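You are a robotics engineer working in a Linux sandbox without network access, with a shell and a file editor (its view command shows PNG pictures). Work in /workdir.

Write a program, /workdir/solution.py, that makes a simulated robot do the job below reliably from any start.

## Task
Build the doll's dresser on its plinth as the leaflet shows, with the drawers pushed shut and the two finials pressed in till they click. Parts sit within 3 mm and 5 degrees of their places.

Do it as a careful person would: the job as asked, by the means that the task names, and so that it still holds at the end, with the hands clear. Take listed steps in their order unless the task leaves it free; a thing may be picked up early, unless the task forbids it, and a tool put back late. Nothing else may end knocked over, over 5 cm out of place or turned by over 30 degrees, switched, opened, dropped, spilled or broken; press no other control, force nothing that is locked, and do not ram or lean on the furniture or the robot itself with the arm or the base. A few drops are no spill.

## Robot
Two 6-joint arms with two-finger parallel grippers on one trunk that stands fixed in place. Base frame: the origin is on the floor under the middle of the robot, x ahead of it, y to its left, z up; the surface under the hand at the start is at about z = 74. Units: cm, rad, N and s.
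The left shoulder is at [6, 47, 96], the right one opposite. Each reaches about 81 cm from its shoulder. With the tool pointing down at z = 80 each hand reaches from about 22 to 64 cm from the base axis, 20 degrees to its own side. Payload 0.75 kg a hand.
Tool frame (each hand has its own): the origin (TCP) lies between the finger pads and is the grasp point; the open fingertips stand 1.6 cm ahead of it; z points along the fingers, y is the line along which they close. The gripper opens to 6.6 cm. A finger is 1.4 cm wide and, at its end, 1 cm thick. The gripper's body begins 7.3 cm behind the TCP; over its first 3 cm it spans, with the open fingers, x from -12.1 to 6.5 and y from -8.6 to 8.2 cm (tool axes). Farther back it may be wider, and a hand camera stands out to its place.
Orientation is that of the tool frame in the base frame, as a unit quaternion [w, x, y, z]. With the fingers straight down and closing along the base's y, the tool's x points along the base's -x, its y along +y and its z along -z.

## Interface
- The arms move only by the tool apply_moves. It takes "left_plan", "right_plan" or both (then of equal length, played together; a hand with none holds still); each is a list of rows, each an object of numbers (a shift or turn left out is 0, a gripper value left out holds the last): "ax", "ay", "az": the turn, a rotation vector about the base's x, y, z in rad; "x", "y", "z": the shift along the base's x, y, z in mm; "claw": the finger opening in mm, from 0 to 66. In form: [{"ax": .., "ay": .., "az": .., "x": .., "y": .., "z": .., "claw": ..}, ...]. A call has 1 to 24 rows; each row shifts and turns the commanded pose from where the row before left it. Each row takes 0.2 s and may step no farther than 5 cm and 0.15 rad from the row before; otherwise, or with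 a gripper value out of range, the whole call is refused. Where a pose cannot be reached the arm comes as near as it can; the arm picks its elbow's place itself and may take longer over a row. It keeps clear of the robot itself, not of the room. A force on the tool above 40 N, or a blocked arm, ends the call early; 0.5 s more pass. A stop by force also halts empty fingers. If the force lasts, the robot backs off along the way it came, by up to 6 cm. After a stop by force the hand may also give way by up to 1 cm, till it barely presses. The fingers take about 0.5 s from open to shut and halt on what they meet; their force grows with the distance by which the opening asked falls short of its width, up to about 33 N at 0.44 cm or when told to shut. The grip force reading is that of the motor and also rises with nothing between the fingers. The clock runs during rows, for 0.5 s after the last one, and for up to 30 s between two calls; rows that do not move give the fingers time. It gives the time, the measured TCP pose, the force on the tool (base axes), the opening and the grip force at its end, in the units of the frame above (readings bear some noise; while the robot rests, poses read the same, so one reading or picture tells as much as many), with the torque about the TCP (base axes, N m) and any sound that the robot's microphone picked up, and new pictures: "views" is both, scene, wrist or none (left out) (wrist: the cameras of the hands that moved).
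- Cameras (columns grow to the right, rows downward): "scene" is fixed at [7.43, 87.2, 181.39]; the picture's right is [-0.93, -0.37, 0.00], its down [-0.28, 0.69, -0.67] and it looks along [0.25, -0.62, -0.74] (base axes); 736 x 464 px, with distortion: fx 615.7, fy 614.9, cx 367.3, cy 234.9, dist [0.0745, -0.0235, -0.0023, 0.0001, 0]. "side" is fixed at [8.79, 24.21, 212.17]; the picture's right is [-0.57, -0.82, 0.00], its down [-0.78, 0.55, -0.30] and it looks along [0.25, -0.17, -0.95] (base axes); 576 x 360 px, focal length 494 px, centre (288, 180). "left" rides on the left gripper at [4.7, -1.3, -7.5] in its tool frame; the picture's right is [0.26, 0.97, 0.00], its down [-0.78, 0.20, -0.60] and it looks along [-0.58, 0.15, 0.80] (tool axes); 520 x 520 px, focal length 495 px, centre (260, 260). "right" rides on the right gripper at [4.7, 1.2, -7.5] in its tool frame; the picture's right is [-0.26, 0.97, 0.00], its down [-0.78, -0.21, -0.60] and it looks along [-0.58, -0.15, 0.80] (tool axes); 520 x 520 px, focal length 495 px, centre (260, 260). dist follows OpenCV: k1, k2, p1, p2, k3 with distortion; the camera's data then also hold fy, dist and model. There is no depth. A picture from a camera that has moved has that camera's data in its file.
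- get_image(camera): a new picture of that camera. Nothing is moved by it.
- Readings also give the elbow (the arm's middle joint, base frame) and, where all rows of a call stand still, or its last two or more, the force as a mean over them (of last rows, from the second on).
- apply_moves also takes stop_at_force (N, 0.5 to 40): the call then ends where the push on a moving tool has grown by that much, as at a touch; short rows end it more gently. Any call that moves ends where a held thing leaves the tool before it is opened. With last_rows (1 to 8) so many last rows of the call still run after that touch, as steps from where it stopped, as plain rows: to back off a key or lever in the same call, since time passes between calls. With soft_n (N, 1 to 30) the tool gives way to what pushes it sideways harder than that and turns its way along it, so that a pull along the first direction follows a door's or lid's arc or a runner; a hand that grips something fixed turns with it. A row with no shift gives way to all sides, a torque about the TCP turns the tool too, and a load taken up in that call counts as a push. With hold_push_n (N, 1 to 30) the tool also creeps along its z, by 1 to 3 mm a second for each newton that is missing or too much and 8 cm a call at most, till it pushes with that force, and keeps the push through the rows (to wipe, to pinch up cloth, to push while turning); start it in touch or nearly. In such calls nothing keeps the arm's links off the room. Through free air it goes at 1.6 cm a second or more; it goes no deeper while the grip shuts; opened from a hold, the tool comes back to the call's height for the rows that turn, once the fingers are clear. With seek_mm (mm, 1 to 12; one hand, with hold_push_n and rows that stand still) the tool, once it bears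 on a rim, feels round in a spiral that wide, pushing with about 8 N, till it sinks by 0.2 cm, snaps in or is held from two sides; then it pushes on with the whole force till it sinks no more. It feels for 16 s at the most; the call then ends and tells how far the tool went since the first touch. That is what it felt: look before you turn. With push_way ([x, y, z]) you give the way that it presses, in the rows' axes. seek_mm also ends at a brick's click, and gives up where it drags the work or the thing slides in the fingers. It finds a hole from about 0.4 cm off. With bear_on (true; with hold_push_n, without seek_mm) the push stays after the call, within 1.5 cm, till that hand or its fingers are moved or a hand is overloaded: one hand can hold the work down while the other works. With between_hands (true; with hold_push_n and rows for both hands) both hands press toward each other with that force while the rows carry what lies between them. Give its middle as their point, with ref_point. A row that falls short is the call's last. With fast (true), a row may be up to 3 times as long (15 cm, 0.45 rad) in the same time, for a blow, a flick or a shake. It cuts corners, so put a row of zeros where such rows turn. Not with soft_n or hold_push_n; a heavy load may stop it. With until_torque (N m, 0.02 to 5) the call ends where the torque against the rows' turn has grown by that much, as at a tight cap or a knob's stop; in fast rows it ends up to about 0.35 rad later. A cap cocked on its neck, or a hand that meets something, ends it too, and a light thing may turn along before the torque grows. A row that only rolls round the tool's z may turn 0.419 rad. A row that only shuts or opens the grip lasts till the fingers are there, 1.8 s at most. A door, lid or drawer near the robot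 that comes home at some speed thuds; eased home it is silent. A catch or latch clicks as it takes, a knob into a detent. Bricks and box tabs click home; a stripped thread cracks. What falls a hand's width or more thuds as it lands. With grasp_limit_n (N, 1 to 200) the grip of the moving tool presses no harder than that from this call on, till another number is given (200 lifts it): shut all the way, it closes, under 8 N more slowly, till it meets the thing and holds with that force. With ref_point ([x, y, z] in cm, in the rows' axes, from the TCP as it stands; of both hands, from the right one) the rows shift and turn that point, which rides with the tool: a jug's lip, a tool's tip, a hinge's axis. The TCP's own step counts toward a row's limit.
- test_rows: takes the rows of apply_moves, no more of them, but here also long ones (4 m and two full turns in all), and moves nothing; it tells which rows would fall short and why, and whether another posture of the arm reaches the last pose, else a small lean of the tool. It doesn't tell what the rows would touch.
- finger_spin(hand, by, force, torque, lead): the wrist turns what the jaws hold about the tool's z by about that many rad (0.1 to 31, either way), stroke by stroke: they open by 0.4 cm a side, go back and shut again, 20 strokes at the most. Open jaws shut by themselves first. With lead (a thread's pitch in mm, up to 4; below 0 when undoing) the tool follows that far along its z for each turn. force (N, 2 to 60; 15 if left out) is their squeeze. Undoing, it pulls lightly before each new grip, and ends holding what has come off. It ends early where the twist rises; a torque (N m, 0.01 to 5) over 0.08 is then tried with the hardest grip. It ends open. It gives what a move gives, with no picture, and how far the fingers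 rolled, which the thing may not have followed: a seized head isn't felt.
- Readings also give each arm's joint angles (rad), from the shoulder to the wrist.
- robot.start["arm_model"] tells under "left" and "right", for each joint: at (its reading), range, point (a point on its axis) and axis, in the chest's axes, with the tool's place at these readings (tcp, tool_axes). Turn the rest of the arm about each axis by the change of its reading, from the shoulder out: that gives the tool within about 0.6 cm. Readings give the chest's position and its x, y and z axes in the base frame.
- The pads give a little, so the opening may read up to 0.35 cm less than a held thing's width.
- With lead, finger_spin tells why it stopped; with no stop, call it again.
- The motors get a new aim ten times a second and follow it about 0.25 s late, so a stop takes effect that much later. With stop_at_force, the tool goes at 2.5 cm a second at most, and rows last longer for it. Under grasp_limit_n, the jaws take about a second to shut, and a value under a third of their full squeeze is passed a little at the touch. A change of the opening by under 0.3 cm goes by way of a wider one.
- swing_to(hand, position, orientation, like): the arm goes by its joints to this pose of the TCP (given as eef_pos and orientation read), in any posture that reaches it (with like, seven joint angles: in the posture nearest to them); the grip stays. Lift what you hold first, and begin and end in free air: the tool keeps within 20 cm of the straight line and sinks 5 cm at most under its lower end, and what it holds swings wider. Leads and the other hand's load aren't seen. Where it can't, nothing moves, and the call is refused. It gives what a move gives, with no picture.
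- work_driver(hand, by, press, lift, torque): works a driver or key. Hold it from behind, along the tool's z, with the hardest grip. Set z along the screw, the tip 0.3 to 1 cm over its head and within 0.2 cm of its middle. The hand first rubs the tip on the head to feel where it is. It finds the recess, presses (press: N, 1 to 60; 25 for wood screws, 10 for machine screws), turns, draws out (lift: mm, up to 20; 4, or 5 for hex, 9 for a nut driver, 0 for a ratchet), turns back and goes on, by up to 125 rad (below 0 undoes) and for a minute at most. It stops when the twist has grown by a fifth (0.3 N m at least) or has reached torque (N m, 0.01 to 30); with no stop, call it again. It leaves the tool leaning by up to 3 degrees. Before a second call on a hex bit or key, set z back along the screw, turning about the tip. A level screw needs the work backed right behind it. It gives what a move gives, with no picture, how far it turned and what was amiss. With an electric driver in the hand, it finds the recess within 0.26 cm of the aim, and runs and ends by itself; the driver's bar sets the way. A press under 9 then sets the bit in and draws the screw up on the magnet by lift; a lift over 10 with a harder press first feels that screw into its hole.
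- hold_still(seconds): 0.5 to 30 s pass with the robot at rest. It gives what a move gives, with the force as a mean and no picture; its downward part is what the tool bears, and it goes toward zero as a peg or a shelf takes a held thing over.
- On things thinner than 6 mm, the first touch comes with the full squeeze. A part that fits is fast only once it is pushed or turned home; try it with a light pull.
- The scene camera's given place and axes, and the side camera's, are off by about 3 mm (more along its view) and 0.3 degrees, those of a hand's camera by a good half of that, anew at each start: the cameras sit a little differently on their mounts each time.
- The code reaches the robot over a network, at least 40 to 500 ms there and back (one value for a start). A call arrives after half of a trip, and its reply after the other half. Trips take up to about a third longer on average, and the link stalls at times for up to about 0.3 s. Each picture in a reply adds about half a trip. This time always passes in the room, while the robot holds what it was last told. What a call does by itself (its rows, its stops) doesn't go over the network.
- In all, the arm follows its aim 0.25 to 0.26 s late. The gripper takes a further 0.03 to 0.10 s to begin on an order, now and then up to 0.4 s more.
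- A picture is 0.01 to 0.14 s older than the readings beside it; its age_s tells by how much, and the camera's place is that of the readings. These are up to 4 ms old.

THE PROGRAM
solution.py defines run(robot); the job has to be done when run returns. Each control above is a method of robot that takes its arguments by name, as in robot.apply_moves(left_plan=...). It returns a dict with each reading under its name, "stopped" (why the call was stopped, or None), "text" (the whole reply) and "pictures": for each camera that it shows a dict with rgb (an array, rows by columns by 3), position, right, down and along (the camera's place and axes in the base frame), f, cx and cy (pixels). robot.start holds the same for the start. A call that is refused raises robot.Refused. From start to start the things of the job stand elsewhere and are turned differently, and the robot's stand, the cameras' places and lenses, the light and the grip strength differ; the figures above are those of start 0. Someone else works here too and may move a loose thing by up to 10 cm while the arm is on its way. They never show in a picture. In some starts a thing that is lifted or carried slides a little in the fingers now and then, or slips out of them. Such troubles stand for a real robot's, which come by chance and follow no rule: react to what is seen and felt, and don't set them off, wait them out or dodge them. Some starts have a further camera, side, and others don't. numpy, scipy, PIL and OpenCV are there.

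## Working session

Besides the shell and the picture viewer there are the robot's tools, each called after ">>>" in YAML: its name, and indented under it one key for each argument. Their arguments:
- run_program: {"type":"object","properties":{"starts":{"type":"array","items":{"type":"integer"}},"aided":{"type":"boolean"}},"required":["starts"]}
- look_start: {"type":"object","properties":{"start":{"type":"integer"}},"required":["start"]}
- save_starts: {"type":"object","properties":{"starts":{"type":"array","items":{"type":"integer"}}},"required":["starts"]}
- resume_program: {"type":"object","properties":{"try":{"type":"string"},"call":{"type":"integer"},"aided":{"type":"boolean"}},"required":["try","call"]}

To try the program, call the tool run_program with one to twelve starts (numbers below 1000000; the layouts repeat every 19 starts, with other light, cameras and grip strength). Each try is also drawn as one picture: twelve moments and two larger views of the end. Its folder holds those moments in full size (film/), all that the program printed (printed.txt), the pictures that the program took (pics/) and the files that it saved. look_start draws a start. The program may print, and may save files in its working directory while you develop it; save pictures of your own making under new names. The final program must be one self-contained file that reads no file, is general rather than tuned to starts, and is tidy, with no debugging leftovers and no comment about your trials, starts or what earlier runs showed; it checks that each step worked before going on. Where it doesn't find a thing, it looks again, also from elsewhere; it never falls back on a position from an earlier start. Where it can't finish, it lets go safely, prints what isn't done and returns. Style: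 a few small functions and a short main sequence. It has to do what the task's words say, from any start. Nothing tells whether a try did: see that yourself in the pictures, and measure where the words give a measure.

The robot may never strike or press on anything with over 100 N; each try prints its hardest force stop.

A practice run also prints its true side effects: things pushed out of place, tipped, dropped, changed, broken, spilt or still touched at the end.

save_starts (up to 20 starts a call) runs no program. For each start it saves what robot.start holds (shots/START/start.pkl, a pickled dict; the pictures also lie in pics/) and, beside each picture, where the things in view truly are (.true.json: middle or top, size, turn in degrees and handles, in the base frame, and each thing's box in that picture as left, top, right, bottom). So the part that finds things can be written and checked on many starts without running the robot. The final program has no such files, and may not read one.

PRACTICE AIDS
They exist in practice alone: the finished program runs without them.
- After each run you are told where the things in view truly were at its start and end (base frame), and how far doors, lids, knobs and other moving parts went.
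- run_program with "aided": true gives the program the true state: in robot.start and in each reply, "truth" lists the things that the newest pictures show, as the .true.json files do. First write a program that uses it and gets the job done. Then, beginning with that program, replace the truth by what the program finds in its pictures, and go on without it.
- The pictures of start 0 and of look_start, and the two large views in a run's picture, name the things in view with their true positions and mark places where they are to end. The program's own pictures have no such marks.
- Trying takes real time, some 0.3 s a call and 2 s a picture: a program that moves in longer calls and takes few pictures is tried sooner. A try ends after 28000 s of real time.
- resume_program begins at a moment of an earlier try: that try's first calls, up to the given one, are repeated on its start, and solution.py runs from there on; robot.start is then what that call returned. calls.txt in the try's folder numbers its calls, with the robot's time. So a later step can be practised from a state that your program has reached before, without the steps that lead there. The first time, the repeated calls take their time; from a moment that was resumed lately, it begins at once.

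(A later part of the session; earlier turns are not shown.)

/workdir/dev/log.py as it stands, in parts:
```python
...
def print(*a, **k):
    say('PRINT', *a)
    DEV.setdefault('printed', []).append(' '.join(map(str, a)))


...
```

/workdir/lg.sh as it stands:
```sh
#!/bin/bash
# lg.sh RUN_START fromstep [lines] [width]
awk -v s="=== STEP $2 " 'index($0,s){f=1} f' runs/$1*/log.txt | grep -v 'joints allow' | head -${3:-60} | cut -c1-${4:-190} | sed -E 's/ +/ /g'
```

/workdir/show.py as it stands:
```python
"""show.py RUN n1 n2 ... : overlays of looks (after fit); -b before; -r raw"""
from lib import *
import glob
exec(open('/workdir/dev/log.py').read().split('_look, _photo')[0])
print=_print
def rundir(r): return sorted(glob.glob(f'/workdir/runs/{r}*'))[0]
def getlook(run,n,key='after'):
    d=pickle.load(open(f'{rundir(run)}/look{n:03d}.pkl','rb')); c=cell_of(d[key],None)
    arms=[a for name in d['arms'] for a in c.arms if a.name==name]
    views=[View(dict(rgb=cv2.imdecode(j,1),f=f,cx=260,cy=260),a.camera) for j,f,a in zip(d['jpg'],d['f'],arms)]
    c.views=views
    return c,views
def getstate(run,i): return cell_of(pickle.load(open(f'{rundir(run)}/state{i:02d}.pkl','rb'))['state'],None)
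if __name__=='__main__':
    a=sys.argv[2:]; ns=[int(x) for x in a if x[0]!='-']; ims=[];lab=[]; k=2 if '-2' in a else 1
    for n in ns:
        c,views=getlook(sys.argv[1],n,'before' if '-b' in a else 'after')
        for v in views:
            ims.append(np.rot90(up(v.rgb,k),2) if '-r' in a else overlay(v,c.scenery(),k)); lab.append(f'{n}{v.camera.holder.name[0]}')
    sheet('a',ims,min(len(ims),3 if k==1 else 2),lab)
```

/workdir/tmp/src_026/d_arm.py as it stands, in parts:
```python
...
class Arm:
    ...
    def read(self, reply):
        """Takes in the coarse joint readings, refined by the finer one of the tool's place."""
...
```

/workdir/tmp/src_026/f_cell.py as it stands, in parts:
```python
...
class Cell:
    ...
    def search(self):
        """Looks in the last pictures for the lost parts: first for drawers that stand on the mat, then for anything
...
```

```bash
cd /workdir && ./lg.sh 026_start138 12 120 200
```

```text
[431 1005s] === STEP 12 plate shelf
[431 1005s] take plate shelf at [-17.5 -18.2 1.1] right w2.4 at [ 0. -4.8 0. ] z[ 0. 0.1 -0.99] cam[ 0. -1. -0.1]
[434 1018s] look81 r -2.7 -2.5 -2.5|-0.4 +0.4 -0.1 all 513/514
[434 1018s] plate shelf 233/234 at [-17.52 -18.18 1.1 ] [ 0.1 -0. -0. ] changed -0.2 +0.2 +0.0|+0.1 -0.0 -0.0
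[435 1021s] r move +3.0 +4.7 -18.0 miss -1.1 -0.7 -0.2|-0.2 +0.2 -0.2 F [-2.0, -2.1, 3.4] open 3.39/0.0 
[436 1023s] r move +1.1 +2.3 -14.7 miss -1.3 -1.1 -0.8|-0.4 +0.4 -0.2 F [-2.6, -4.0, 3.6] open 3.39/0.1 
[438 1027s] r move +0.0 +0.0 +26.8 miss +0.7 +0.1 +0.4|-0.4 +0.1 -0.1 F [0.7, -0.6, -6.3] open 2.3/29.0 
[438 1027s] hand_over 
[441 1036s] look82 r -2.1 -1.0 -0.6|-0.2 +0.1 +0.3 all 401/413
[441 1036s] plate shelf 231/232 at [-9.82 -9.09 11.09] [ 48.4 45.6 -53.6] changed -1.4 -0.5 -0.9|-0.2 -0.3 +0.8
[441 1036s] take plate shelf at [-9.82 -9.09 11.09] left w0.6 at [-0.9 1.5 0. ] z[1. 0. 0.] cam[ 0. -1. 0.]
[444 1042s] look83 l +0.5 +0.5 -2.0|+0.3 -0.1 +0.0 r -0.2 +0.0 -0.0|-0.1 -0.0 -0.0 all 1034/1100
[444 1042s] plate shelf 375/386 at [-9.88 -9.15 11.01] [ 47.9 45.3 -53.8] changed +0.1 +0.0 -0.1|+0.5 +0.2 -0.1
[445 1045s] l move +5.9 -7.3 -17.5 miss -1.2 -0.5 +0.2|+0.3 -0.1 -0.1 F [-7.2, 11.8, 0.4] open 1.59/0.1 
[446 1047s] l move +6.7 -5.1 -13.6 miss +0.3 -0.1 +1.1|-0.4 +0.0 -0.1 F [-6.4, 9.5, 0.8] open 1.59/0.0 
[449 1052s] r move +1.4 -10.8 +5.0 miss +0.0 +0.4 +0.1|-0.0 +0.0 +0.3 F [5.2, 4.4, -6.8] open 3.38/0.1 
[450 1054s] r move +2.8 -20.7 +9.6 miss -0.3 +0.6 +1.3|+0.1 +0.2 +0.3 F [6.2, 4.2, -6.4] open 3.38/0.0 
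[450 1054s] fit_in plate shelf to [ 0.8 0. 12.15]
[458 1085s] look84 l +1.7 +1.0 +1.6|-0.1 -0.4 +0.3 r +0.1 -0.2 +0.0|-0.0 +0.0 -0.1 all 744/811
[458 1085s] plate shelf 135/142 togo 3.34 off -32.4 +1.6 +2.3|-0.2 -1.7 +1.2 changed +0.3 +0.0 +1.7|+0.4 -0.3 -0.1
[458 1085s] pass_gate 2.4
[459 1088s] l move +5.0 -0.5 -1.0 miss +0.5 +1.2 +1.7|+0.1 -0.3 +0.5 F [-5.0, 3.4, -3.4] open 0.49/28.6 
[460 1090s] l move -0.5 -1.2 -1.7 miss -0.4 +0.8 -0.3|-0.4 -0.4 +0.2 F [-3.7, 10.3, 3.9] open 0.49/29.4 
[461 1092s] l move +0.4 -0.8 +0.3 miss +0.7 +0.3 +0.2|+0.0 -0.1 +0.0 F [-5.1, 9.9, 4.1] open 0.49/28.5 
[462 1094s] l move +7.8 -0.3 -0.2 miss -0.3 +0.4 +0.3|-0.4 -0.0 +0.1 F [-6.0, 8.4, 4.7] open 0.49/28.6 
[464 1094s] look85 l -0.1 +0.1 -0.2|+0.0 -0.0 -0.0 r -0.0 -0.1 -0.2|-0.0 +0.0 -0.0 all 702/731
[464 1094s] plate shelf 132/132 togo 1.95 off -19.5 +1.0 +0.8|-0.2 -0.1 -0.1 changed +0.0 +0.0 +0.2|+0.1 +0.1 +0.1
[464 1094s] pass_gate 1.2
[465 1097s] l move +3.9 -1.0 -0.1 miss -1.1 +0.2 +0.1|-0.2 +0.0 +0.3 F [-5.0, 9.2, 4.4] open 0.49/28.7 
[466 1101s] l move +8.0 -2.0 -0.1 miss -0.3 -0.1 +0.7|-0.1 +0.1 +0.0 F [-5.5, 10.3, 5.1] open 0.49/28.7 
[467 1105s] l move +1.9 +3.7 -0.7 miss -1.1 -0.6 +0.6|-0.3 -0.4 +0.1 F [3.3, -5.2, -3.5] open 0.49/29.1 
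[468 1109s] l move +1.1 -1.3 -0.6 miss -0.5 +0.4 +1.1|-0.1 -0.1 +0.1 F [1.0, -2.9, -4.4] open 0.49/29.1 
[470 1109s] look86 l +0.1 -0.4 -0.0|+0.0 -0.0 -0.1 r +0.0 +0.1 -0.2|+0.0 -0.1 +0.0 all 650/688
[470 1109s] plate shelf 133/134 togo 0.92 off -8.1 -0.1 +1.9|-0.1 -0.2 +0.2 changed +0.1 -0.0 -0.6|+0.0 -0.2 +0.0
[470 1109s] mate rack side [ 0.8 -6.2 13.4] 48/56 off +1.4 +1.2 +0.5|-0.4 +1.0 +0.0
[470 1109s] mate rack side [ 0.8 6.2 13.4] 34/40 off +0.8 +1.7 +0.2|-0.1 +0.6 +0.0
[471 1115s] l move +3.4 -1.7 -1.0 miss -1.4 -0.3 -0.5|-0.2 -0.1 +0.1 F [-4.6, 8.8, 5.1] open 0.49/28.8 
[472 1119s] l move +2.1 +4.0 +0.3 miss -0.6 -0.3 +0.4|-0.3 -0.4 +0.2 F [2.7, -6.5, -5.1] open 0.49/28.6 
[473 1123s] l move +0.6 -1.5 -0.4 miss -1.0 +0.3 +3.1|-0.1 -0.5 +0.2 F [0.7, 0.2, -3.1] open 0.49/29.2 
[475 1123s] look87 l -0.0 +0.1 -0.1|-0.0 +0.0 -0.0 r -0.1 -0.1 -0.3|-0.0 +0.0 +0.0 all 589/649
[475 1123s] plate shelf 98/99 togo 0.62 off -5.2 +0.5 +3.9|-0.0 -0.4 +0.5 changed -0.1 +0.0 -0.0|-0.0 -0.3 +0.1
[475 1123s] REFOUND rack side 26/47 -> 34/43 by +1.5 +1.6 +1.1|-3.0 +2.5 -0.1
[475 1123s] let_go 
[477 1129s] l move -12.0 +0.0 +0.0 miss -0.8 -1.0 +0.6|-0.3 -0.3 +0.5 F [5.2, -9.7, -7.1] open 1.58/0.0 
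[478 1131s] l move -23.0 -0.1 -0.1 miss -1.3 -0.6 +0.6|-0.3 -0.3 +0.6 F [4.4, -10.3, -6.6] open 1.58/0.1 
[478 1131s] seat 
[480 1131s] look88 l -0.0 +0.4 -0.2|+0.0 -0.1 +0.0 r -0.2 +0.1 +0.5|+0.0 +0.0 +0.0 all 638/846 MISSED plate shelf 53/230
[480 1131s] plate shelf 53/230 togo 1.29 off -12.7 +1.3 -0.4|+2.8 +0.0 -0.3 changed -7.5 +0.8 -4.3|+2.9 +0.4 -0.8
[480 1131s] mate rack side [ 0.8 -6.2 13.4] 55/61 off -0.0 -1.5 -0.1|+2.2 +0.4 +0.0
[480 1131s] mate rack side [ 0.8 6.2 13.4] 38/45 off -0.1 -0.8 -0.1|+1.7 +0.3 -0.2
[480 1131s] view_closely [ 0.8 0. 12.2] 0
[485 1144s] look89 l -1.4 -0.5 +0.4|+0.0 +0.1 +0.3 r +0.2 +0.5 +0.5|+0.2 +0.0 +0.0 all 1734/1967
[485 1144s] plate shelf 204/300 togo 1.27 off -11.7 +1.8 -1.0|+4.6 +3.1 -1.7 changed +1.0 +0.5 -0.6|+1.8 +3.1 -1.3
[485 1144s] mate rack side [ 0.8 -6.2 13.4] 165/173 off -0.8 -1.6 +0.1|+2.4 +0.3 -0.1
[485 1144s] mate rack side [ 0.8 6.2 13.4] 110/151 off -1.3 -1.6 +0.2|+2.5 +0.1 -0.5
[485 1144s] MISHAP in seat the plate shelf is not in its joints
[485 1144s] PRINT Trying again: the plate shelf is not in its joints.
[485 1144s] recover 
[485 1144s] take plate shelf at [-0.37 0.18 12.05] left w0.6 at [-0.9 1.5 0. ] z[1. 0. 0.] cam[ 0. -1. 0.]
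[490 1165s] look90 l +2.5 +0.5 +0.5|-0.1 +0.1 -0.2 all 680/742
[490 1165s] plate shelf 115/170 togo 1.19 off -11.7 +1.7 -1.4|+3.6 -1.4 -0.3 changed +0.0 -0.1 -0.4|-1.0 -4.6 +1.3
[490 1165s] mate rack side [ 0.8 6.2 13.4] 83/84 off -0.1 -1.3 +0.5|+2.1 +0.4 +0.0
[491 1168s] l move +18.8 -0.8 -5.1 miss -0.8 +1.1 +1.1|-0.3 -0.6 +0.6 F [-4.9, 9.3, 4.2] open 1.6/0.0 
[492 1170s] l move +15.8 -1.1 -0.7 miss +1.4 -0.1 +1.9|+0.2 -0.7 +0.2 F [-2.6, 1.5, 2.8] open 1.6/0.2 
[494 1174s] l move -22.3 +0.0 +0.0 miss +0.8 +0.2 +2.4|-0.1 -0.4 +0.3 F [5.4, -10.1, -7.0] open 0.48/29.2 
[494 1174s] fit_in plate shelf to [ 0.8 0. 12.15]
[498 1181s] look91 l +0.9 -0.7 +0.8|-0.2 -0.1 -0.0 r +4.8 +0.0 +0.4|-0.5 -2.2 +1.4 all 315/1061 MISSED worktop 26/248 MISSED back panel 9/156 MISSED cupboard side 3/32 MISSED rack side 13/95 MISSED r
[498 1181s] plate shelf 152/210 togo 3.08 off -30.1 +1.3 +4.2|-0.1 -1.3 -0.7 changed +0.8 +0.0 +2.1|+0.9 +1.4 +0.3
[498 1181s] mate worktop [0. 0. 8.9] 26/248 off +0.1 +1.9 +0.2|-0.1 +0.3 -0.0
[498 1181s] MISHAP in fit_in the rack side is not in its place
[498 1181s] PRINT Trying again: the rack side is not in its place.
[498 1181s] recover 
[500 1200s] l move -4.4 +0.0 -0.0 miss -1.0 +0.3 -0.3|-0.0 -0.2 +0.3 F [3.8, -4.5, -4.0] open 0.48/29.2 
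[501 1202s] l move +0.0 +0.0 -0.0 miss -0.0 +0.3 +0.5|-0.2 -0.2 +0.1 F [-2.3, 9.1, 3.3] open 0.48/29.3 
[501 1202s] study_hold 
[504 1206s] look92 l -0.9 +0.7 -1.4|+0.2 +0.1 +0.1 r -1.2 -0.6 +2.2|+0.6 +2.2 -0.9 all 527/788 MISSED rack side 12/50 MISSED rack side 4/89
[504 1206s] plate shelf 132/160 togo 4.00 off -38.0 +0.6 +3.7|-0.8 -1.0 -2.1 changed +1.6 -0.1 -0.4|-0.4 +1.9 -0.3
[504 1206s] inspect 
[504 1206s] view_closely [0. 0. 6.7] 0
[506 1231s] look93 r -3.3 +0.0 -0.8|-0.2 +0.1 +0.7 all 531/817 MISSED rack side 21/124
[506 1231s] plate shelf 101/140 togo 4.12 off -39.2 -1.0 +4.2|-0.7 -0.9 -2.2 changed -0.2 +0.1 -0.5|-0.3 -0.5 +0.3
[506 1231s] REFOUND red drawer 11/23 -> 23/29 by -2.6 -1.0 +0.2|-0.4 +0.4 -0.7
[506 1231s] REFOUND blue drawer 18/28 -> 46/49 by -1.9 -1.6 +0.4|-0.7 +1.0 -1.4
[506 1231s] REFOUND blue drawer 17/27 -> 23/24 by -1.3 +0.8 +0.7|-1.0 +0.3 -0.6
[506 1231s] search ['rack side'] -> [] clues [[0.8, -6.3, 8.0], [-1.6, -6.3, 12.8]]
[506 1231s] seat 
[508 1231s] look94 l -0.2 +0.3 -0.3|+0.0 -0.1 +0.0 r -0.5 -0.5 -1.1|-0.0 +0.2 +0.1 all 791/1057 MISSED rack side 3/40
[508 1231s] red drawer 24/29 at [-1.16 3.12 2.93] [-0.2 0. -0.2] changed +0.6 +0.8 -0.2|+0.3 -0.5 +0.3
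[508 1231s] press red drawer 0.0
[513 1267s] look95 l -1.7 -2.2 +2.2|-0.5 +0.1 -0.2 r -1.6 +0.9 +0.4|-0.1 -0.2 +0.1 all 413/1104 MISSED rack side 3/33 MISSED plate shelf 23/240 MISSED red drawer 13/57 MISSED blue drawer 9/69
[513 1267s] red drawer 28/78 at [-0.97 3.04 2.93] [ 1.1 0.3 -0.1] changed +1.8 -0.8 +0.0|+1.3 +0.2 +0.0
[513 1267s] mate plinth [0. 0. 0.7] 64/134 off -1.4 -0.1 -0.4|+1.1 -0.8 -1.2
[513 1267s] mate drawer shelf [-0.35 0. 4.92] 23/48 off +2.9 +1.3 +1.9|-1.1 +5.0 -0.3
[513 1267s] mate worktop [0. 0. 8.9] 102/243 off +5.5 +1.3 +1.4|-1.9 +4.6 -0.6
[513 1267s] mate back panel [2.23 0. 8.9 ] 20/30 off +6.3 -2.2 -0.3|+1.0 +4.8 +0.2
[513 1267s] mate cupboard side [-0.35 0. 4.9 ] 6/19 off +2.9 -0.7 +1.8|+0.0 +4.6 +0.0
[513 1267s] mate cupboard side [-0.35 -6.2 4.9 ] 31/36 off +3.1 -1.1 +1.8|+1.6 +5.0 +0.5
[513 1267s] mate cupboard side [-0.35 6.2 4.9 ] 34/50 off +3.5 -1.5 +1.7|+1.7 +5.2 +0.1
[513 1267s] mate rack side [ 0.8 6.2 13.4] 3/33 off +9.5 +0.6 +0.9|+0.0 +4.6 -0.0
[513 1267s] mate red drawer [-0.95 -3.1 2.93] 13/57 off +1.2 +0.4 +2.3|-0.2 +4.5 -0.1
[513 1267s] mate blue drawer [-0.95 3.1 6.75] 7/16 off +4.8 -1.9 +2.3|+0.0 +4.6 -0.1
[514 1277s] MISHAP in press the left arm was held up
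[514 1277s] MISHAP in seat the left arm was held up
[514 1277s] PRINT Trying again: the left arm was held up.
[514 1277s] === STEP 7 red drawer
[514 1277s] recover 
[518 1287s] l move -30.0 +0.0 -0.0 miss +4.6 -2.2 +2.5|-0.2 -0.4 -0.1 F [5.3, -10.7, -4.4] open 0.49/28.8 
[519 1288s] l move -0.0 -0.0 +0.0 miss +1.3 -2.0 +2.2|-0.2 -0.2 -0.2 F [-3.6, 8.9, 1.9] open 0.49/28.6 
[519 1288s] study_hold 
[522 1293s] look96 l -0.5 -0.1 +1.0|+0.0 -0.1 -0.1 r +1.6 +0.7 -0.8|-0.1 -0.2 -0.3 all 353/788 MISSED rack side 1/54 MISSED plate shelf 20/165 MISSED red drawer 18/87 MISSED blue drawer 2/60
[522 1293s] plate shelf 20/165 togo 6.78 off -52.4 -26.5 +23.8|-58.1 +43.1 +23.2 changed -1.3 -1.2 -0.6|-0.6 -4.0 -0.2
[522 1293s] mate drawer shelf [-0.35 0. 4.92] 13/19 off +5.2 +0.3 +3.4|-0.8 +9.0 -0.1
[522 1293s] mate worktop [0. 0. 8.9] 39/56 off +11.0 +0.5 +2.9|-0.6 +9.9 +0.2
[522 1293s] mate back panel [2.23 0. 8.9 ] 1/25 off +11.2 -0.1 -0.5|+0.0 +8.6 +0.0
[522 1293s] mate cupboard side [-0.35 0. 4.9 ] 1/10 off +5.2 +0.1 +3.4|+0.0 +8.6 -0.0
[522 1293s] mate cupboard side [-0.35 -6.2 4.9 ] 39/44 off +5.6 -0.8 +3.4|+2.1 +9.4 +0.4
[522 1293s] mate cupboard side [-0.35 6.2 4.9 ] 11/15 off +5.6 -0.4 +3.4|+0.1 +8.4 +0.0
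[522 1293s] mate rack side [ 0.8 6.2 13.4] 1/54 off +17.9 +0.1 +1.6|+0.0 +8.6 -0.0
[522 1293s] mate red drawer [-0.95 -3.1 2.93] 17/31 off +2.5 -0.0 +4.3|-0.1 +8.7 +0.0
[522 1293s] mate blue drawer [-0.95 3.1 6.75] 0/0 off +8.0 +0.0 +4.3|+0.0 +8.6 +0.0
```

```bash
cd /workdir && cat lg.sh f.sh; cat src/c_things.py; ls runs | tail -40
```

```text
#!/bin/bash
# lg.sh RUN_START fromstep [lines] [width]
awk -v s="=== STEP $2 " 'index($0,s){f=1} f' runs/$1*/log.txt | grep -v 'joints allow' | head -${3:-60} | cut -c1-${4:-190} | sed -E 's/ +/ /g'
#!/bin/bash
# f.sh RUN fromcall tocall [width] : compact log between calls
awk -v a=$2 -v b=$3 '{n=substr($1,2)+0} n>=a&&n<=b' runs/$1*/log.txt | grep -v "joints allow" | sed -E 's/ +/ /g; s/changed [^t]*//; s/plate shelf/ps/g; s/rack side/rs/g; s/drawer shelf/ds/g; s/cupboard side/cs/g; s/^\[([0-9]+) [0-9]+s\]/\1/; s/true-est/T/; s/ F \[.*open/ o/; s/; the commanded.*//' | cut -c1-${4:-130}

# ---------------------------------------------------------------- things and steps

IN_PLACE = spread(.07, .07, .05, .015, .015, .012)
WOBBLY = spread(.09, .22, .05, .035, .02, .015)
IN_HOLDER = spread(.12, .12, .03, .02, .015, .02)
ON_MAT = spread(.5, .5, .04, .015, .015, .12)
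ASTRAY = spread(.8, .8, .8, .15, .15, .15)
LET_GO = spread(.2, .2, .2, .04, .04, .04)
GRIPPED = spread(.2, .06, .2, .02, .06, .02)
ASKEW = spread(.6, .3, .6, .15, .15, .15)


class Thing:
    """Its pose is in the kit's frame or, while an arm holds it, in that tool's.
    Before each look it is believed to be at home, with the covariance doubt."""

    def __init__(self, name, at, doubt=None, holder=None):
        self.name, self.goal, self.width, self.redness, self.clicked = name, None, None, 0, False
        self.edges_in_view = self.edges_found = 0
        self.expect(at, doubt, holder)

    def expect(self, at, doubt, holder=None):
        self.pose, self.home, self.doubt, self.holder = at, at, doubt, holder

    def adopt(self, other):
        self.pose, self.edges_found, self.edges_in_view = other.pose, other.edges_found, other.edges_in_view

    @property
    def lying(self):
        return self.doubt is ON_MAT

    @property
    def shape(self):
        return SHAPES[self.name]

    @property
    def where(self):
        return self.holder.where @ self.pose if self.holder else self.pose

    @property
    def enough_edges(self):
        return min(20, 2.7 * norm(self.shape.high - self.shape.low))

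    @property
    def seen(self):
        return self.edges_found > max(.6 * self.enough_edges, .45 * self.edges_in_view)

    @property
    def clearly_seen(self):
        return self.edges_found > max(self.enough_edges, .62 * self.edges_in_view)

    @property
    def missed(self):
        return self.edges_in_view > 1.5 * self.enough_edges and self.edges_found < .35 * self.edges_in_view

    @property
    def merit(self):
        return 3 * self.edges_found - self.edges_in_view

    def fits_better_than(self, other):
        """Whether this pose of a thing is clearly the truer; it needs more edges if none speak against the other."""
        shares = [thing.edges_found / (thing.edges_in_view + 4) for thing in (self, other)]
        refuted = other.edges_in_view - other.edges_found > self.enough_edges / 2
        return self.merit > other.merit + self.enough_edges * (.5 if refuted else 4) and shares[0] > shares[1] + .1

    def twists(self):
        return np.kron(np.eye(2), self.holder.where[:3, :3] if self.holder else np.eye(3))

    def from_home(self):
        return step_to(self.home, self.pose)

    def nudge(self, step):
        self.pose = moved(self.pose, step)


HOLDERS = [("plinth", 0, 0, .7), ("drawer shelf", -3.5, -18.2, 1.1), ("worktop", 5.2, -18.2, 1.3),
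           ("back panel", 6.8, 25.5, 8.5), ("cornice", -11, -18.2, 1.3),
           *[("cupboard side", -16.35, y, 4.6) for y in (12.5, 17.2, 21.9)],
           *[("rack side", -16.6, y, 5.1) for y in (27, 31.5)],
           *[("plate shelf", x, y, 1.1) for x, y in ((-17.5, -18.2), (.9, 21.5))],
           *[("finial", x, -30.8, 1.84) for x in (.5, 6)]]
DRAWERS = ["red drawer", "blue drawer"]
KIT = collections.Counter([name for name, *_ in HOLDERS] + 2 * DRAWERS)

# A part goes in along `way` and meets its mates at each gate, a distance before its goal.
# One that is slid in is aimed `high`, since it would tip its mates by bearing down on them, and is
# let go `short` of the goal. A fingertip can push it home at `spot` on the part, with about `force`.
Step = collections.namedtuple("Step", "name goal way mates gates spot force short high", defaults=(1.5, 0, 0))
STEPS = [
    *[Step("cupboard side", shift(-.35, y, 4.9), -Z, "plinth", [.9], (.8, 0, 3.5)) for y in POSTS],
    Step("drawer shelf", shift(-.35, 0, 4.92), X, "cupboard side", [4.5, 2.25], (-2.25, 1.6, 0), 0, 1.45, .08),
    Step("worktop", shift(0, 0, 8.9), -Z, "cupboard side", [.9], (-.4, 0, .5)),
    Step("back panel", shift(2.235, 0, 8.9), -Z, "worktop", [9, 4.8, .95], (0, 0, 8.5)),
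    *[Step(name, shift(-.95, y, z), X, "cupboard side", [4.55], (-2.85, 0, 0), 0, 1.8, .08)
      for name, z in (("red drawer", 2.93), ("blue drawer", 6.75)) for y in (-3.1, 3.1)],
    *[Step("rack side", shift(.8, y, 13.4), -Z, "worktop", [.9], (0, 0, 4.9)) for y in POSTS[::2]],
    *[Step("plate shelf", shift(.8, 0, z), X, "rack side", [2.4, 1.2], (-1.2, 0, 0), 0, .65, .07)
      for z in (12.15, 14.95)],
    Step("cornice", shift(.8, 0, 17.9), -Z, "rack side", [.9], (0, 0, .5)),
    *[Step("finial", shift(.8, y, 19.16), -Z, "cornice", [.85], (0, 0, 1.6), 4) for y in (4, -4)],
]
024_start103
024_start104
024_start110
024_start111
024_start113
024_start95
024_start96
024_start97
024_start98
024_start99
025_start114
025_start115
025_start116
025_start117
025_start118
025_start119
025_start120
025_start121
025_start122
025_start123
025_start124
025_start125
026_start128
026_start129
026_start130
026_start131
026_start132
026_start133
026_start134
026_start135
026_start136
026_start137
026_start138
026_start139
fake0_start0
fake1_start1
fake3_start3
fake4_start4
fake6_start6
fakeb0_start0
```

```bash
cd /workdir && cat > tmp/ps.py <<'EOF'
import re,sys,glob
for d in sorted(sum([glob.glob(f'runs/{n}_start*') for n in sys.argv[1:]],[])):
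    try: L=open(d+'/log.txt').read().split('\n')
    except: continue
    on=False; out=[]
    for l in L:
        m=re.search(r'=== STEP (\d+)',l)
        if m:
            if out: print(d[5:],' '.join(out)); out=[]
            on=m.group(1) in('12','13')
            if on: out=['S'+m.group(1)]
        if not on: continue
        l=re.sub(' +',' ',l)
        if 'pass_gate' in l and 'MISHAP' not in l: out.append('G'+l.split()[-1])
        elif m:=re.search(r'plate shelf \d+/\d+ togo (\S+) off \S+ (\S+) (\S+?)\|',l): out.append(f'{m.group(1)}({m.group(3)})')
        elif m:=re.search(r'mate rack side .* off (\S+) (\S+) (\S+?)\|(\S+) (\S+) ',l):
            if abs(float(m.group(5)))>1.2: out.append(f'[t{m.group(5)}]')
        elif 'let_go' in l: out.append('LG')
        elif re.search(r'\] press',l): out.append('PR')
        elif 'PRINT' in l: out.append('!!'+l.split('again:')[-1][:25])
    if out: print(d[5:],' '.join(out))
EOF
python3 tmp/ps.py 026 025 | cut -c1-330
```

```text
026_start128 S12 3.58(+1.1) G2.4 1.99(+0.7) G1.2 0.73(+1.1) LG 0.65(-0.0) PR 0.67(-0.2) 0.05(-0.3)
026_start128 S13 3.62(+1.0) G2.4 2.03(+0.5) G1.2 0.77(+0.1) LG 0.53(+0.0) PR 0.54(+0.0) 0.06(-0.2)
026_start129 S12 3.42(-0.4) G2.4 1.97(+0.3) G1.2 0.80(+0.3) LG 0.48(-0.3) PR 0.43(-0.4) 0.05(-0.4)
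026_start129 S13 !! the plate shelf has shif 3.77(-0.4) G2.4 1.96(+0.2) G1.2 1.22(+0.9) [t+1.7] [t+2.7] 1.62(+0.2) 0.78(+0.3) LG 0.56(-0.1) PR 0.56(-0.1) 0.09(-0.2)
026_start130 S12 3.61(-1.9) G2.4 1.99(+0.9) G1.2 0.68(+0.2) LG 0.74(+0.7) 0.60(-0.3) PR 0.67(-0.4) 0.41(+0.6) PR 0.40(+0.8) 0.38(+0.6) 0.02(-0.2)
026_start130 S13 4.02(-2.3) G2.4 2.03(+0.5) G1.2 1.19(+1.1) [t+2.5] [t+1.7] 1.77(+0.2) 0.80(+0.2) LG 0.54(-0.0) PR 0.56(-0.1) 0.04(-0.3)
026_start131 S12 3.22(-0.4) G2.4 1.92(+0.4) G1.2 0.76(+2.1) LG 0.34(+0.0) PR 0.34(-0.3) 0.03(-0.4)
026_start131 S13 4.04(-2.7) G2.4 1.87(+1.1) G1.2 0.73(+0.7) LG 0.68(+0.1) PR 0.60(-0.0) 0.02(-0.2)
026_start132 S12 3.30(+2.5) G2.4 1.82(+1.3) G1.2 0.82(+1.7) LG 0.49(+0.0) PR 0.47(-0.3) 0.04(-0.3)
026_start132 S13 !! the left arm stopped: st 3.58(-1.8) G2.4 1.90(+0.7) G1.2 0.73(+0.6) LG 0.69(+0.1) PR 0.72(+0.2) 0.13(-0.1)
026_start133 S12 3.49(+2.8) G2.4 1.85(+0.9) G1.2 0.67(-0.1) LG 0.64(+0.6) 0.59(-0.3) PR 0.63(-0.6) 0.03(-0.5)
026_start133 S13 3.55(+0.1) G2.4 1.96(+0.8) G1.2 0.68(+0.5) LG 0.69(+0.4) PR 0.71(+0.4) 0.07(-0.2)
026_start134 S12 3.46(+2.2) G2.4 1.97(+0.8) G1.2 1.04(+0.2) 0.49(+0.2) LG 0.45(+0.3) PR 0.43(-0.2) 0.01(-0.4)
026_start134 S13 3.65(+1.4) G2.4 1.99(+0.3) G1.2 1.09(+0.9) [t+2.1] [t+1.5] 1.70(-0.2) 1.23(+1.0) [t+2.3] [t+3.3] 1.61(+0.7) 0.69(+0.4) LG 0.65(-0.0) PR 0.66(-0.1) 0.05(-0.2)
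026_start135 S12 3.15(+0.8) G2.4 1.92(+1.3) G1.2 0.77(+1.8) LG 0.45(-0.2) PR 0.46(-0.2) 0.05(-0.1)
026_start135 S13 3.64(-0.3) G2.4 1.89(+1.2) G1.2 0.74(+0.2) LG 0.75(-0.0) PR 0.76(+0.1) 0.07(-0.2)
026_start136 S12 3.39(-0.2) G2.4 2.03(+0.3) G1.2 0.74(-0.0) LG 0.76(-0.2) PR 0.73(-0.3) 0.06(-0.3)
026_start136 S13 3.48(+3.1) G2.4 2.21(+0.8) [t+2.4] 1.86(+0.9) G1.2 1.08(+0.8) [t+2.4] [t+2.8] 1.49(-0.3) 1.25(+0.9) [t+2.2] [t+2.7] 1.43(+0.4) 1.20(+0.6) [t+1.4] [t+1.6] 1.58(+0.3) !! the rack side is not in  2.97(+5.0) 2.52(+5.2) LG !! no cupboard side is to b
026_start137 S12 3.40(+2.0) G2.4 1.97(+0.2) G1.2 0.84(+2.5) [t+1.7] LG 0.39(-0.4) PR 0.39(-0.5) 0.03(-0.4)
026_start137 S13 4.05(-3.3) G2.4 2.09(+1.2) G1.2 0.72(+0.8) LG 0.70(-0.0) PR 0.61(-0.1) 0.04(-0.3)
026_start138 S12 3.34(+2.3) G2.4 1.95(+0.8) G1.2 0.92(+1.9) 0.62(+3.9) LG 1.29(-0.4) 1.27(-1.0) !! the plate shelf is not i 1.19(-1.4) 3.08(+4.2) !! the rack side is not in  4.00(+3.7) 4.12(+4.2) PR [t+4.6] !! the left arm was held up
026_start139 S12 3.50(-0.9) G2.4 1.92(+0.2) G1.2 0.77(+1.1) LG 0.51(-0.2) PR 0.54(-0.2) 0.12(-0.3)
026_start139 S13 3.43(+3.2) G2.4 2.11(+1.0) 1.75(+0.6) G1.2 0.68(+1.3) LG 0.57(+0.4) PR 0.58(+0.3) 0.06(-0.2)
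```

```bash
cd /workdir && python3 tmp/ps.py 024 022 | cut -c1-300; grep -n "shelf\|rack" src/b_shapes.py
```

```text
022_start58 S12 3.02(+1.0) G2.4 1.91(+1.0) G1.2 0.78(+0.2) LG 0.68(+0.3) PR 0.71(+0.2) 0.04(-0.3)
022_start58 S13 3.92(+1.3) G2.4 1.88(+0.4) G1.2 1.21(+0.9) [t+2.2] [t+2.4] 1.69(+0.1) 0.86(+0.5) LG 0.48(+0.1) PR 0.48(-0.1) 0.08(-0.2)
022_start59 S12 3.31(+1.1) G2.4 2.03(-0.3) G1.2 1.00(+2.0) 0.46(+0.7) LG 0.47(+0.0) PR 0.45(+0.1) 0.02(-0.4)
022_start59 S13 3.40(+3.4) G2.4 1.86(+2.3) G1.2 0.59(+0.7) LG 0.63(+0.1) PR 0.66(+0.1) 0.07(-0.2)
022_start60 S12 3.47(+1.6) G2.4 2.00(+1.0) G1.2 0.79(+0.6) [t+1.4] LG 0.38(-0.2) PR 0.35(-0.3) 0.08(-0.4)
022_start60 S13 3.81(-0.9) G2.4 2.21(+1.3) [t+1.4] 1.81(+0.3) G1.2 0.65(-0.1) LG 0.62(+0.1) PR 0.68(+0.1) 0.08(-0.1)
022_start61 S12 3.26(-2.5) G2.4 1.96(+0.1) G1.2 0.68(+2.5) [t+1.3] LG 0.66(-0.3) PR 0.67(-0.3) 0.05(-0.3)
022_start61 S13 3.95(-2.7) G2.4 2.02(+0.8) G1.2 0.57(+0.4) LG 0.61(-0.0) PR 0.49(-0.0) 0.05(-0.2)
022_start62 S12 3.05(+2.6) G2.4 1.95(+0.4) G1.2 0.79(+1.2) [t+1.5] LG 0.46(-0.1) PR 0.46(-0.2) 0.02(-0.3)
022_start62 S13 3.59(+2.8) G2.4 1.96(+0.9) G1.2 0.71(+0.1) LG 0.67(-0.0) PR 0.67(+0.1) 0.05(-0.2)
022_start63 S12 3.54(-1.0) G2.4 1.96(+0.9) G1.2 0.86(+2.2) LG 0.46(+0.1) PR 0.50(-0.0) 0.11(-0.3)
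022_start63 S13 3.27(+2.6) G2.4 1.89(-1.6) G1.2 0.78(+2.1) LG 0.61(-0.1) PR 0.59(-0.1) 0.02(-0.2)
022_start64 S12 3.30(+0.0) G2.4 2.00(+0.4) G1.2 1.20(+0.8) [t+1.7] [t+3.4] 1.58(+0.2) [t-1.8] 0.99(-0.3) 0.73(-0.3) LG 0.77(-0.2) PR 0.73(-0.3) 0.05(-0.3)
022_start64 S13 3.70(-1.9) G2.4 1.91(+1.2) G1.2 0.56(+0.2) LG 0.57(+0.1) PR 0.62(+0.1) 0.10(-0.2)
022_start64 S13 0.50(+0.1) PR 0.68(+0.3) 0.38(-0.2) PR 0.58(-0.0) 0.44(-0.0) PR 0.64(+0.2) 0.41(-0.1) PR 0.58(+0.2) 0.41(-0.1) PR 0.62(+0.1) 0.28(-0.0) PR 0.48(+0.2) !! the plate shelf does not 0.42(-0.0) PR 0.62(+0.1) 0.33(-0.2) PR 0.52(+0.1) 0.38(+0.0) PR 0.58(+0.0) 0.42(-0.0) PR 0.61(+0.1) 0.39(-
022_start66 S12 3.09(+2.8) G2.4 1.90(+1.3) G1.2 0.77(+0.3) LG 0.46(-0.3) PR 0.48(-0.2) 0.02(-0.2)
022_start66 S13 3.68(-0.3) G2.4 2.03(+0.7) G1.2 0.88(+0.2) LG 0.49(+0.1) PR 0.44(+0.0) 0.05(-0.2)
022_start72 S12 3.26(+1.0) G2.4 1.94(+0.6) G1.2 1.30(+2.0) [t+3.9] [t+4.1] 1.48(+0.3) 0.91(+0.2) 0.62(+0.3) LG 0.67(+0.4) 0.55(-0.2) PR 0.67(-0.3) 0.05(-0.4)
022_start72 S13 !! the left arm stopped: st 4.10(+0.9) G2.4 1.97(+1.6) G1.2 0.77(+0.5) LG 0.53(+0.0) PR 0.49(-0.0) 0.03(-0.2)
022_start75 S12 3.55(+2.1) G2.4 1.91(+1.1) G1.2 0.75(+0.5) LG 0.55(+0.4) 0.49(-0.2) PR 0.54(-0.3) 0.11(-0.4)
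022_start75 S13 3.77(+1.5) G2.4 1.95(+0.3) G1.2 0.71(+0.6) LG 0.73(+0.1) PR 0.71(+0.1) 0.05(-0.2)
024_start100 S12 !! the right arm stopped: s 3.36(-1.9) G2.4 2.28(+4.5) 3.13(-0.1) 1.82(+0.8) G1.2 0.73(+0.3) LG 0.74(-0.3) PR 0.74(-0.4) -0.00(-0.4)
024_start100 S13 !! the plate shelf cannot b !! the plate shelf cannot b !! the plate shelf cannot b !! the plate shelf cannot b !! the plate shelf cannot b !! the plate shelf cannot b !! the plate shelf cannot b !! the plate shelf cannot b !![532 1538s] PRINT Not don
024_start102 S12 3.37(-2.2) G2.4 2.13(-0.7) 1.66(-0.3) G1.2 0.82(+0.9) LG 0.35(-0.0) PR 0.41(-0.1) 0.09(-0.3)
024_start102 S13 3.92(-0.6) G2.4 2.01(+0.7) G1.2 0.68(+0.6) LG 0.63(-0.0) PR 0.66(-0.1) 0.02(-0.3)
024_start103 S12 3.33(+3.8) G2.4 1.99(+1.0) G1.2 0.72(+0.6) LG 0.89(+0.8) PR 0.95(+1.0) 0.01(-0.3)
024_start103 S13 !! the left arm does not ge 3.55(-0.7) G2.4 2.00(+0.2) G1.2 0.62(+0.1) LG 0.60(-0.0) PR 0.60(-0.1) 0.04(-0.2)
024_start104 S12 3.20(+4.3) G2.4 1.96(+1.4) G1.2 0.74(+0.1) LG 0.68(+0.6) 0.63(-0.3) PR 0.69(-0.4) 0.01(-0.4)
024_start104 S13 3.54(-0.3) G2.4 1.94(+1.6) G1.2 0.68(+0.8) LG 0.66(+0.6) PR 0.61(+0.1) 0.08(-0.1)
024_start110 S12 3.17(+1.5) G2.4 1.99(+0.2) G1.2 0.76(-0.1) LG 0.64(-0.3) PR 0.60(-0.3) 0.05(-0.3)
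024_start110 S13 3.93(+1.4) G2.4 1.83(+0.6) G1.2 0.59(+0.4) LG 0.57(-0.0) PR 0.51(-0.1) 0.01(-0.2)
024_start111 S12 !! the plate shelf has shif 3.72(+0.7) G2.4 2.00(+1.1) [t+2.5] G1.2 0.80(+1.9) [t+1.4] LG 0.35(-0.2) PR 0.37(-0.5) 0.07(-0.3)
024_start111 S13 3.90(+1.2) G2.4 1.94(+1.0) G1.2 0.83(+0.5) LG 0.60(-0.1) PR 0.62(-0.1) 0.03(-0.3)
024_start113 S12 3.51(+0.6) G2.4 1.87(+1.2) G1.2 0.70(-0.3) LG 0.77(-0.1) PR 0.79(-0.2) 0.06(-0.3)
024_start113 S13 3.80(+0.1) G2.4 1.90(+0.9) G1.2 0.81(+0.5) LG 0.56(+0.1) PR 0.52(+0.0) 0.02(-0.3)
024_start95 S12 3.31(+2.0) G2.4 1.90(-0.2) G1.2 0.91(+0.2) 0.46(+0.2) LG 0.44(-0.2) PR 0.46(-0.4) 0.02(-0.4)
024_start95 S13 3.53(+1.0) G2.4 1.92(+0.3) G1.2 0.82(+0.5) LG 0.60(+0.1) PR 0.59(+0.1) 0.05(-0.2)
024_start96 S12 !! the left arm does not ge 3.48(+2.1) G2.4 1.78(+1.6) G1.2 0.64(+1.0) LG 0.67(+0.4) PR 0.61(-0.1) 0.02(-0.1)
024_start96 S13 3.87(+0.4) G2.4 2.01(+0.3) G1.2 0.62(+0.6) LG 0.60(-0.0) PR 0.61(+0.1) 0.06(+0.1)
024_start97 S12 3.37(+2.3) G2.4 1.97(+0.6) G1.2 0.76(+1.6) LG 0.51(-0.3) PR 0.46(-0.3) 0.03(-0.2)
024_start97 S13 3.41(+3.9) G2.4 1.99(+0.6) G1.2 0.80(+1.2) LG 0.62(+0.4) PR 0.41(+0.1) 0.07(-0.2)
024_start98 S12 3.58(-0.8) G2.4 2.01(+0.1) G1.2 0.79(+1.0) LG 0.53(-0.3) PR 0.48(-0.3) 0.05(-0.3)
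024_start98 S13 3.94(-0.1) G2.4 2.03(+1.0) G1.2 0.71(+0.7) LG 0.62(+0.2) PR 0.57(+0.0) 0.04(-0.2)
024_start99 S12 3.54(-0.0) G2.4 1.94(+1.2) G1.2 0.77(+1.7) LG 0.85(-0.1) PR 0.90(-0.1) 0.05(-0.3)
024_start99 S13 3.96(-4.5) G2.4 1.99(+0.6) G1.2 1.22(+1.0) [t+3.0] [t+2.3] 1.72(+1.1) 1.25(+0.9) [t+2.7] [t+1.9] 1.83(+0.3) 0.63(+0.3) LG 0.62(-0.2) PR 0.53(-0.1) 0.05(-0.2)
146:def shelf_shape(depth, notches):
212:    "drawer shelf": shelf_shape(2.25, POSTS),
218:    "rack side": upright_shape(1.2, 4, (-.7, .7), (-.5, .5), [1.55, -1.25]),
219:    "plate shelf": shelf_shape(1.2, POSTS[::2]),
```

```bash
cd /workdir && export OMP_NUM_THREADS=1 OPENBLAS_NUM_THREADS=1; cat tmp/ml.py | head -50; time python3 tmp/ml.py 026_start136:117l 026_start136:117r 026_start136:118l 026_start136:119l
```

```text
"""ml.py [-r|-2|-b] run:look[l|r] ..."""
import sys,re; sys.path.insert(0,'/workdir')
from show import *
ims=[];lab=[]; k=2 if '-2' in sys.argv else 1
for a in [x for x in sys.argv[1:] if x[0]!='-']:
    run,n=a.split(':'); which=n.lstrip('0123456789'); n=int(n.rstrip('lr'))
    c,views=getlook(run,n,'before' if '-b' in sys.argv or '-s' in sys.argv else 'after')
    if '-s' in sys.argv: c.study(views)
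    for v in views:
        if which and v.camera.holder.name[0]!=which: continue
        ims.append(np.rot90(up(v.rgb,k),2) if '-r' in sys.argv else overlay(v,c.scenery(),k)); lab.append(f'{run[-2:]}:{n}{v.camera.holder.name[0]}')
sheet('a',ims,min(len(ims),3 if k==1 else 2),lab)
real	0m2.268s
user	0m1.783s
sys	0m0.202s
```

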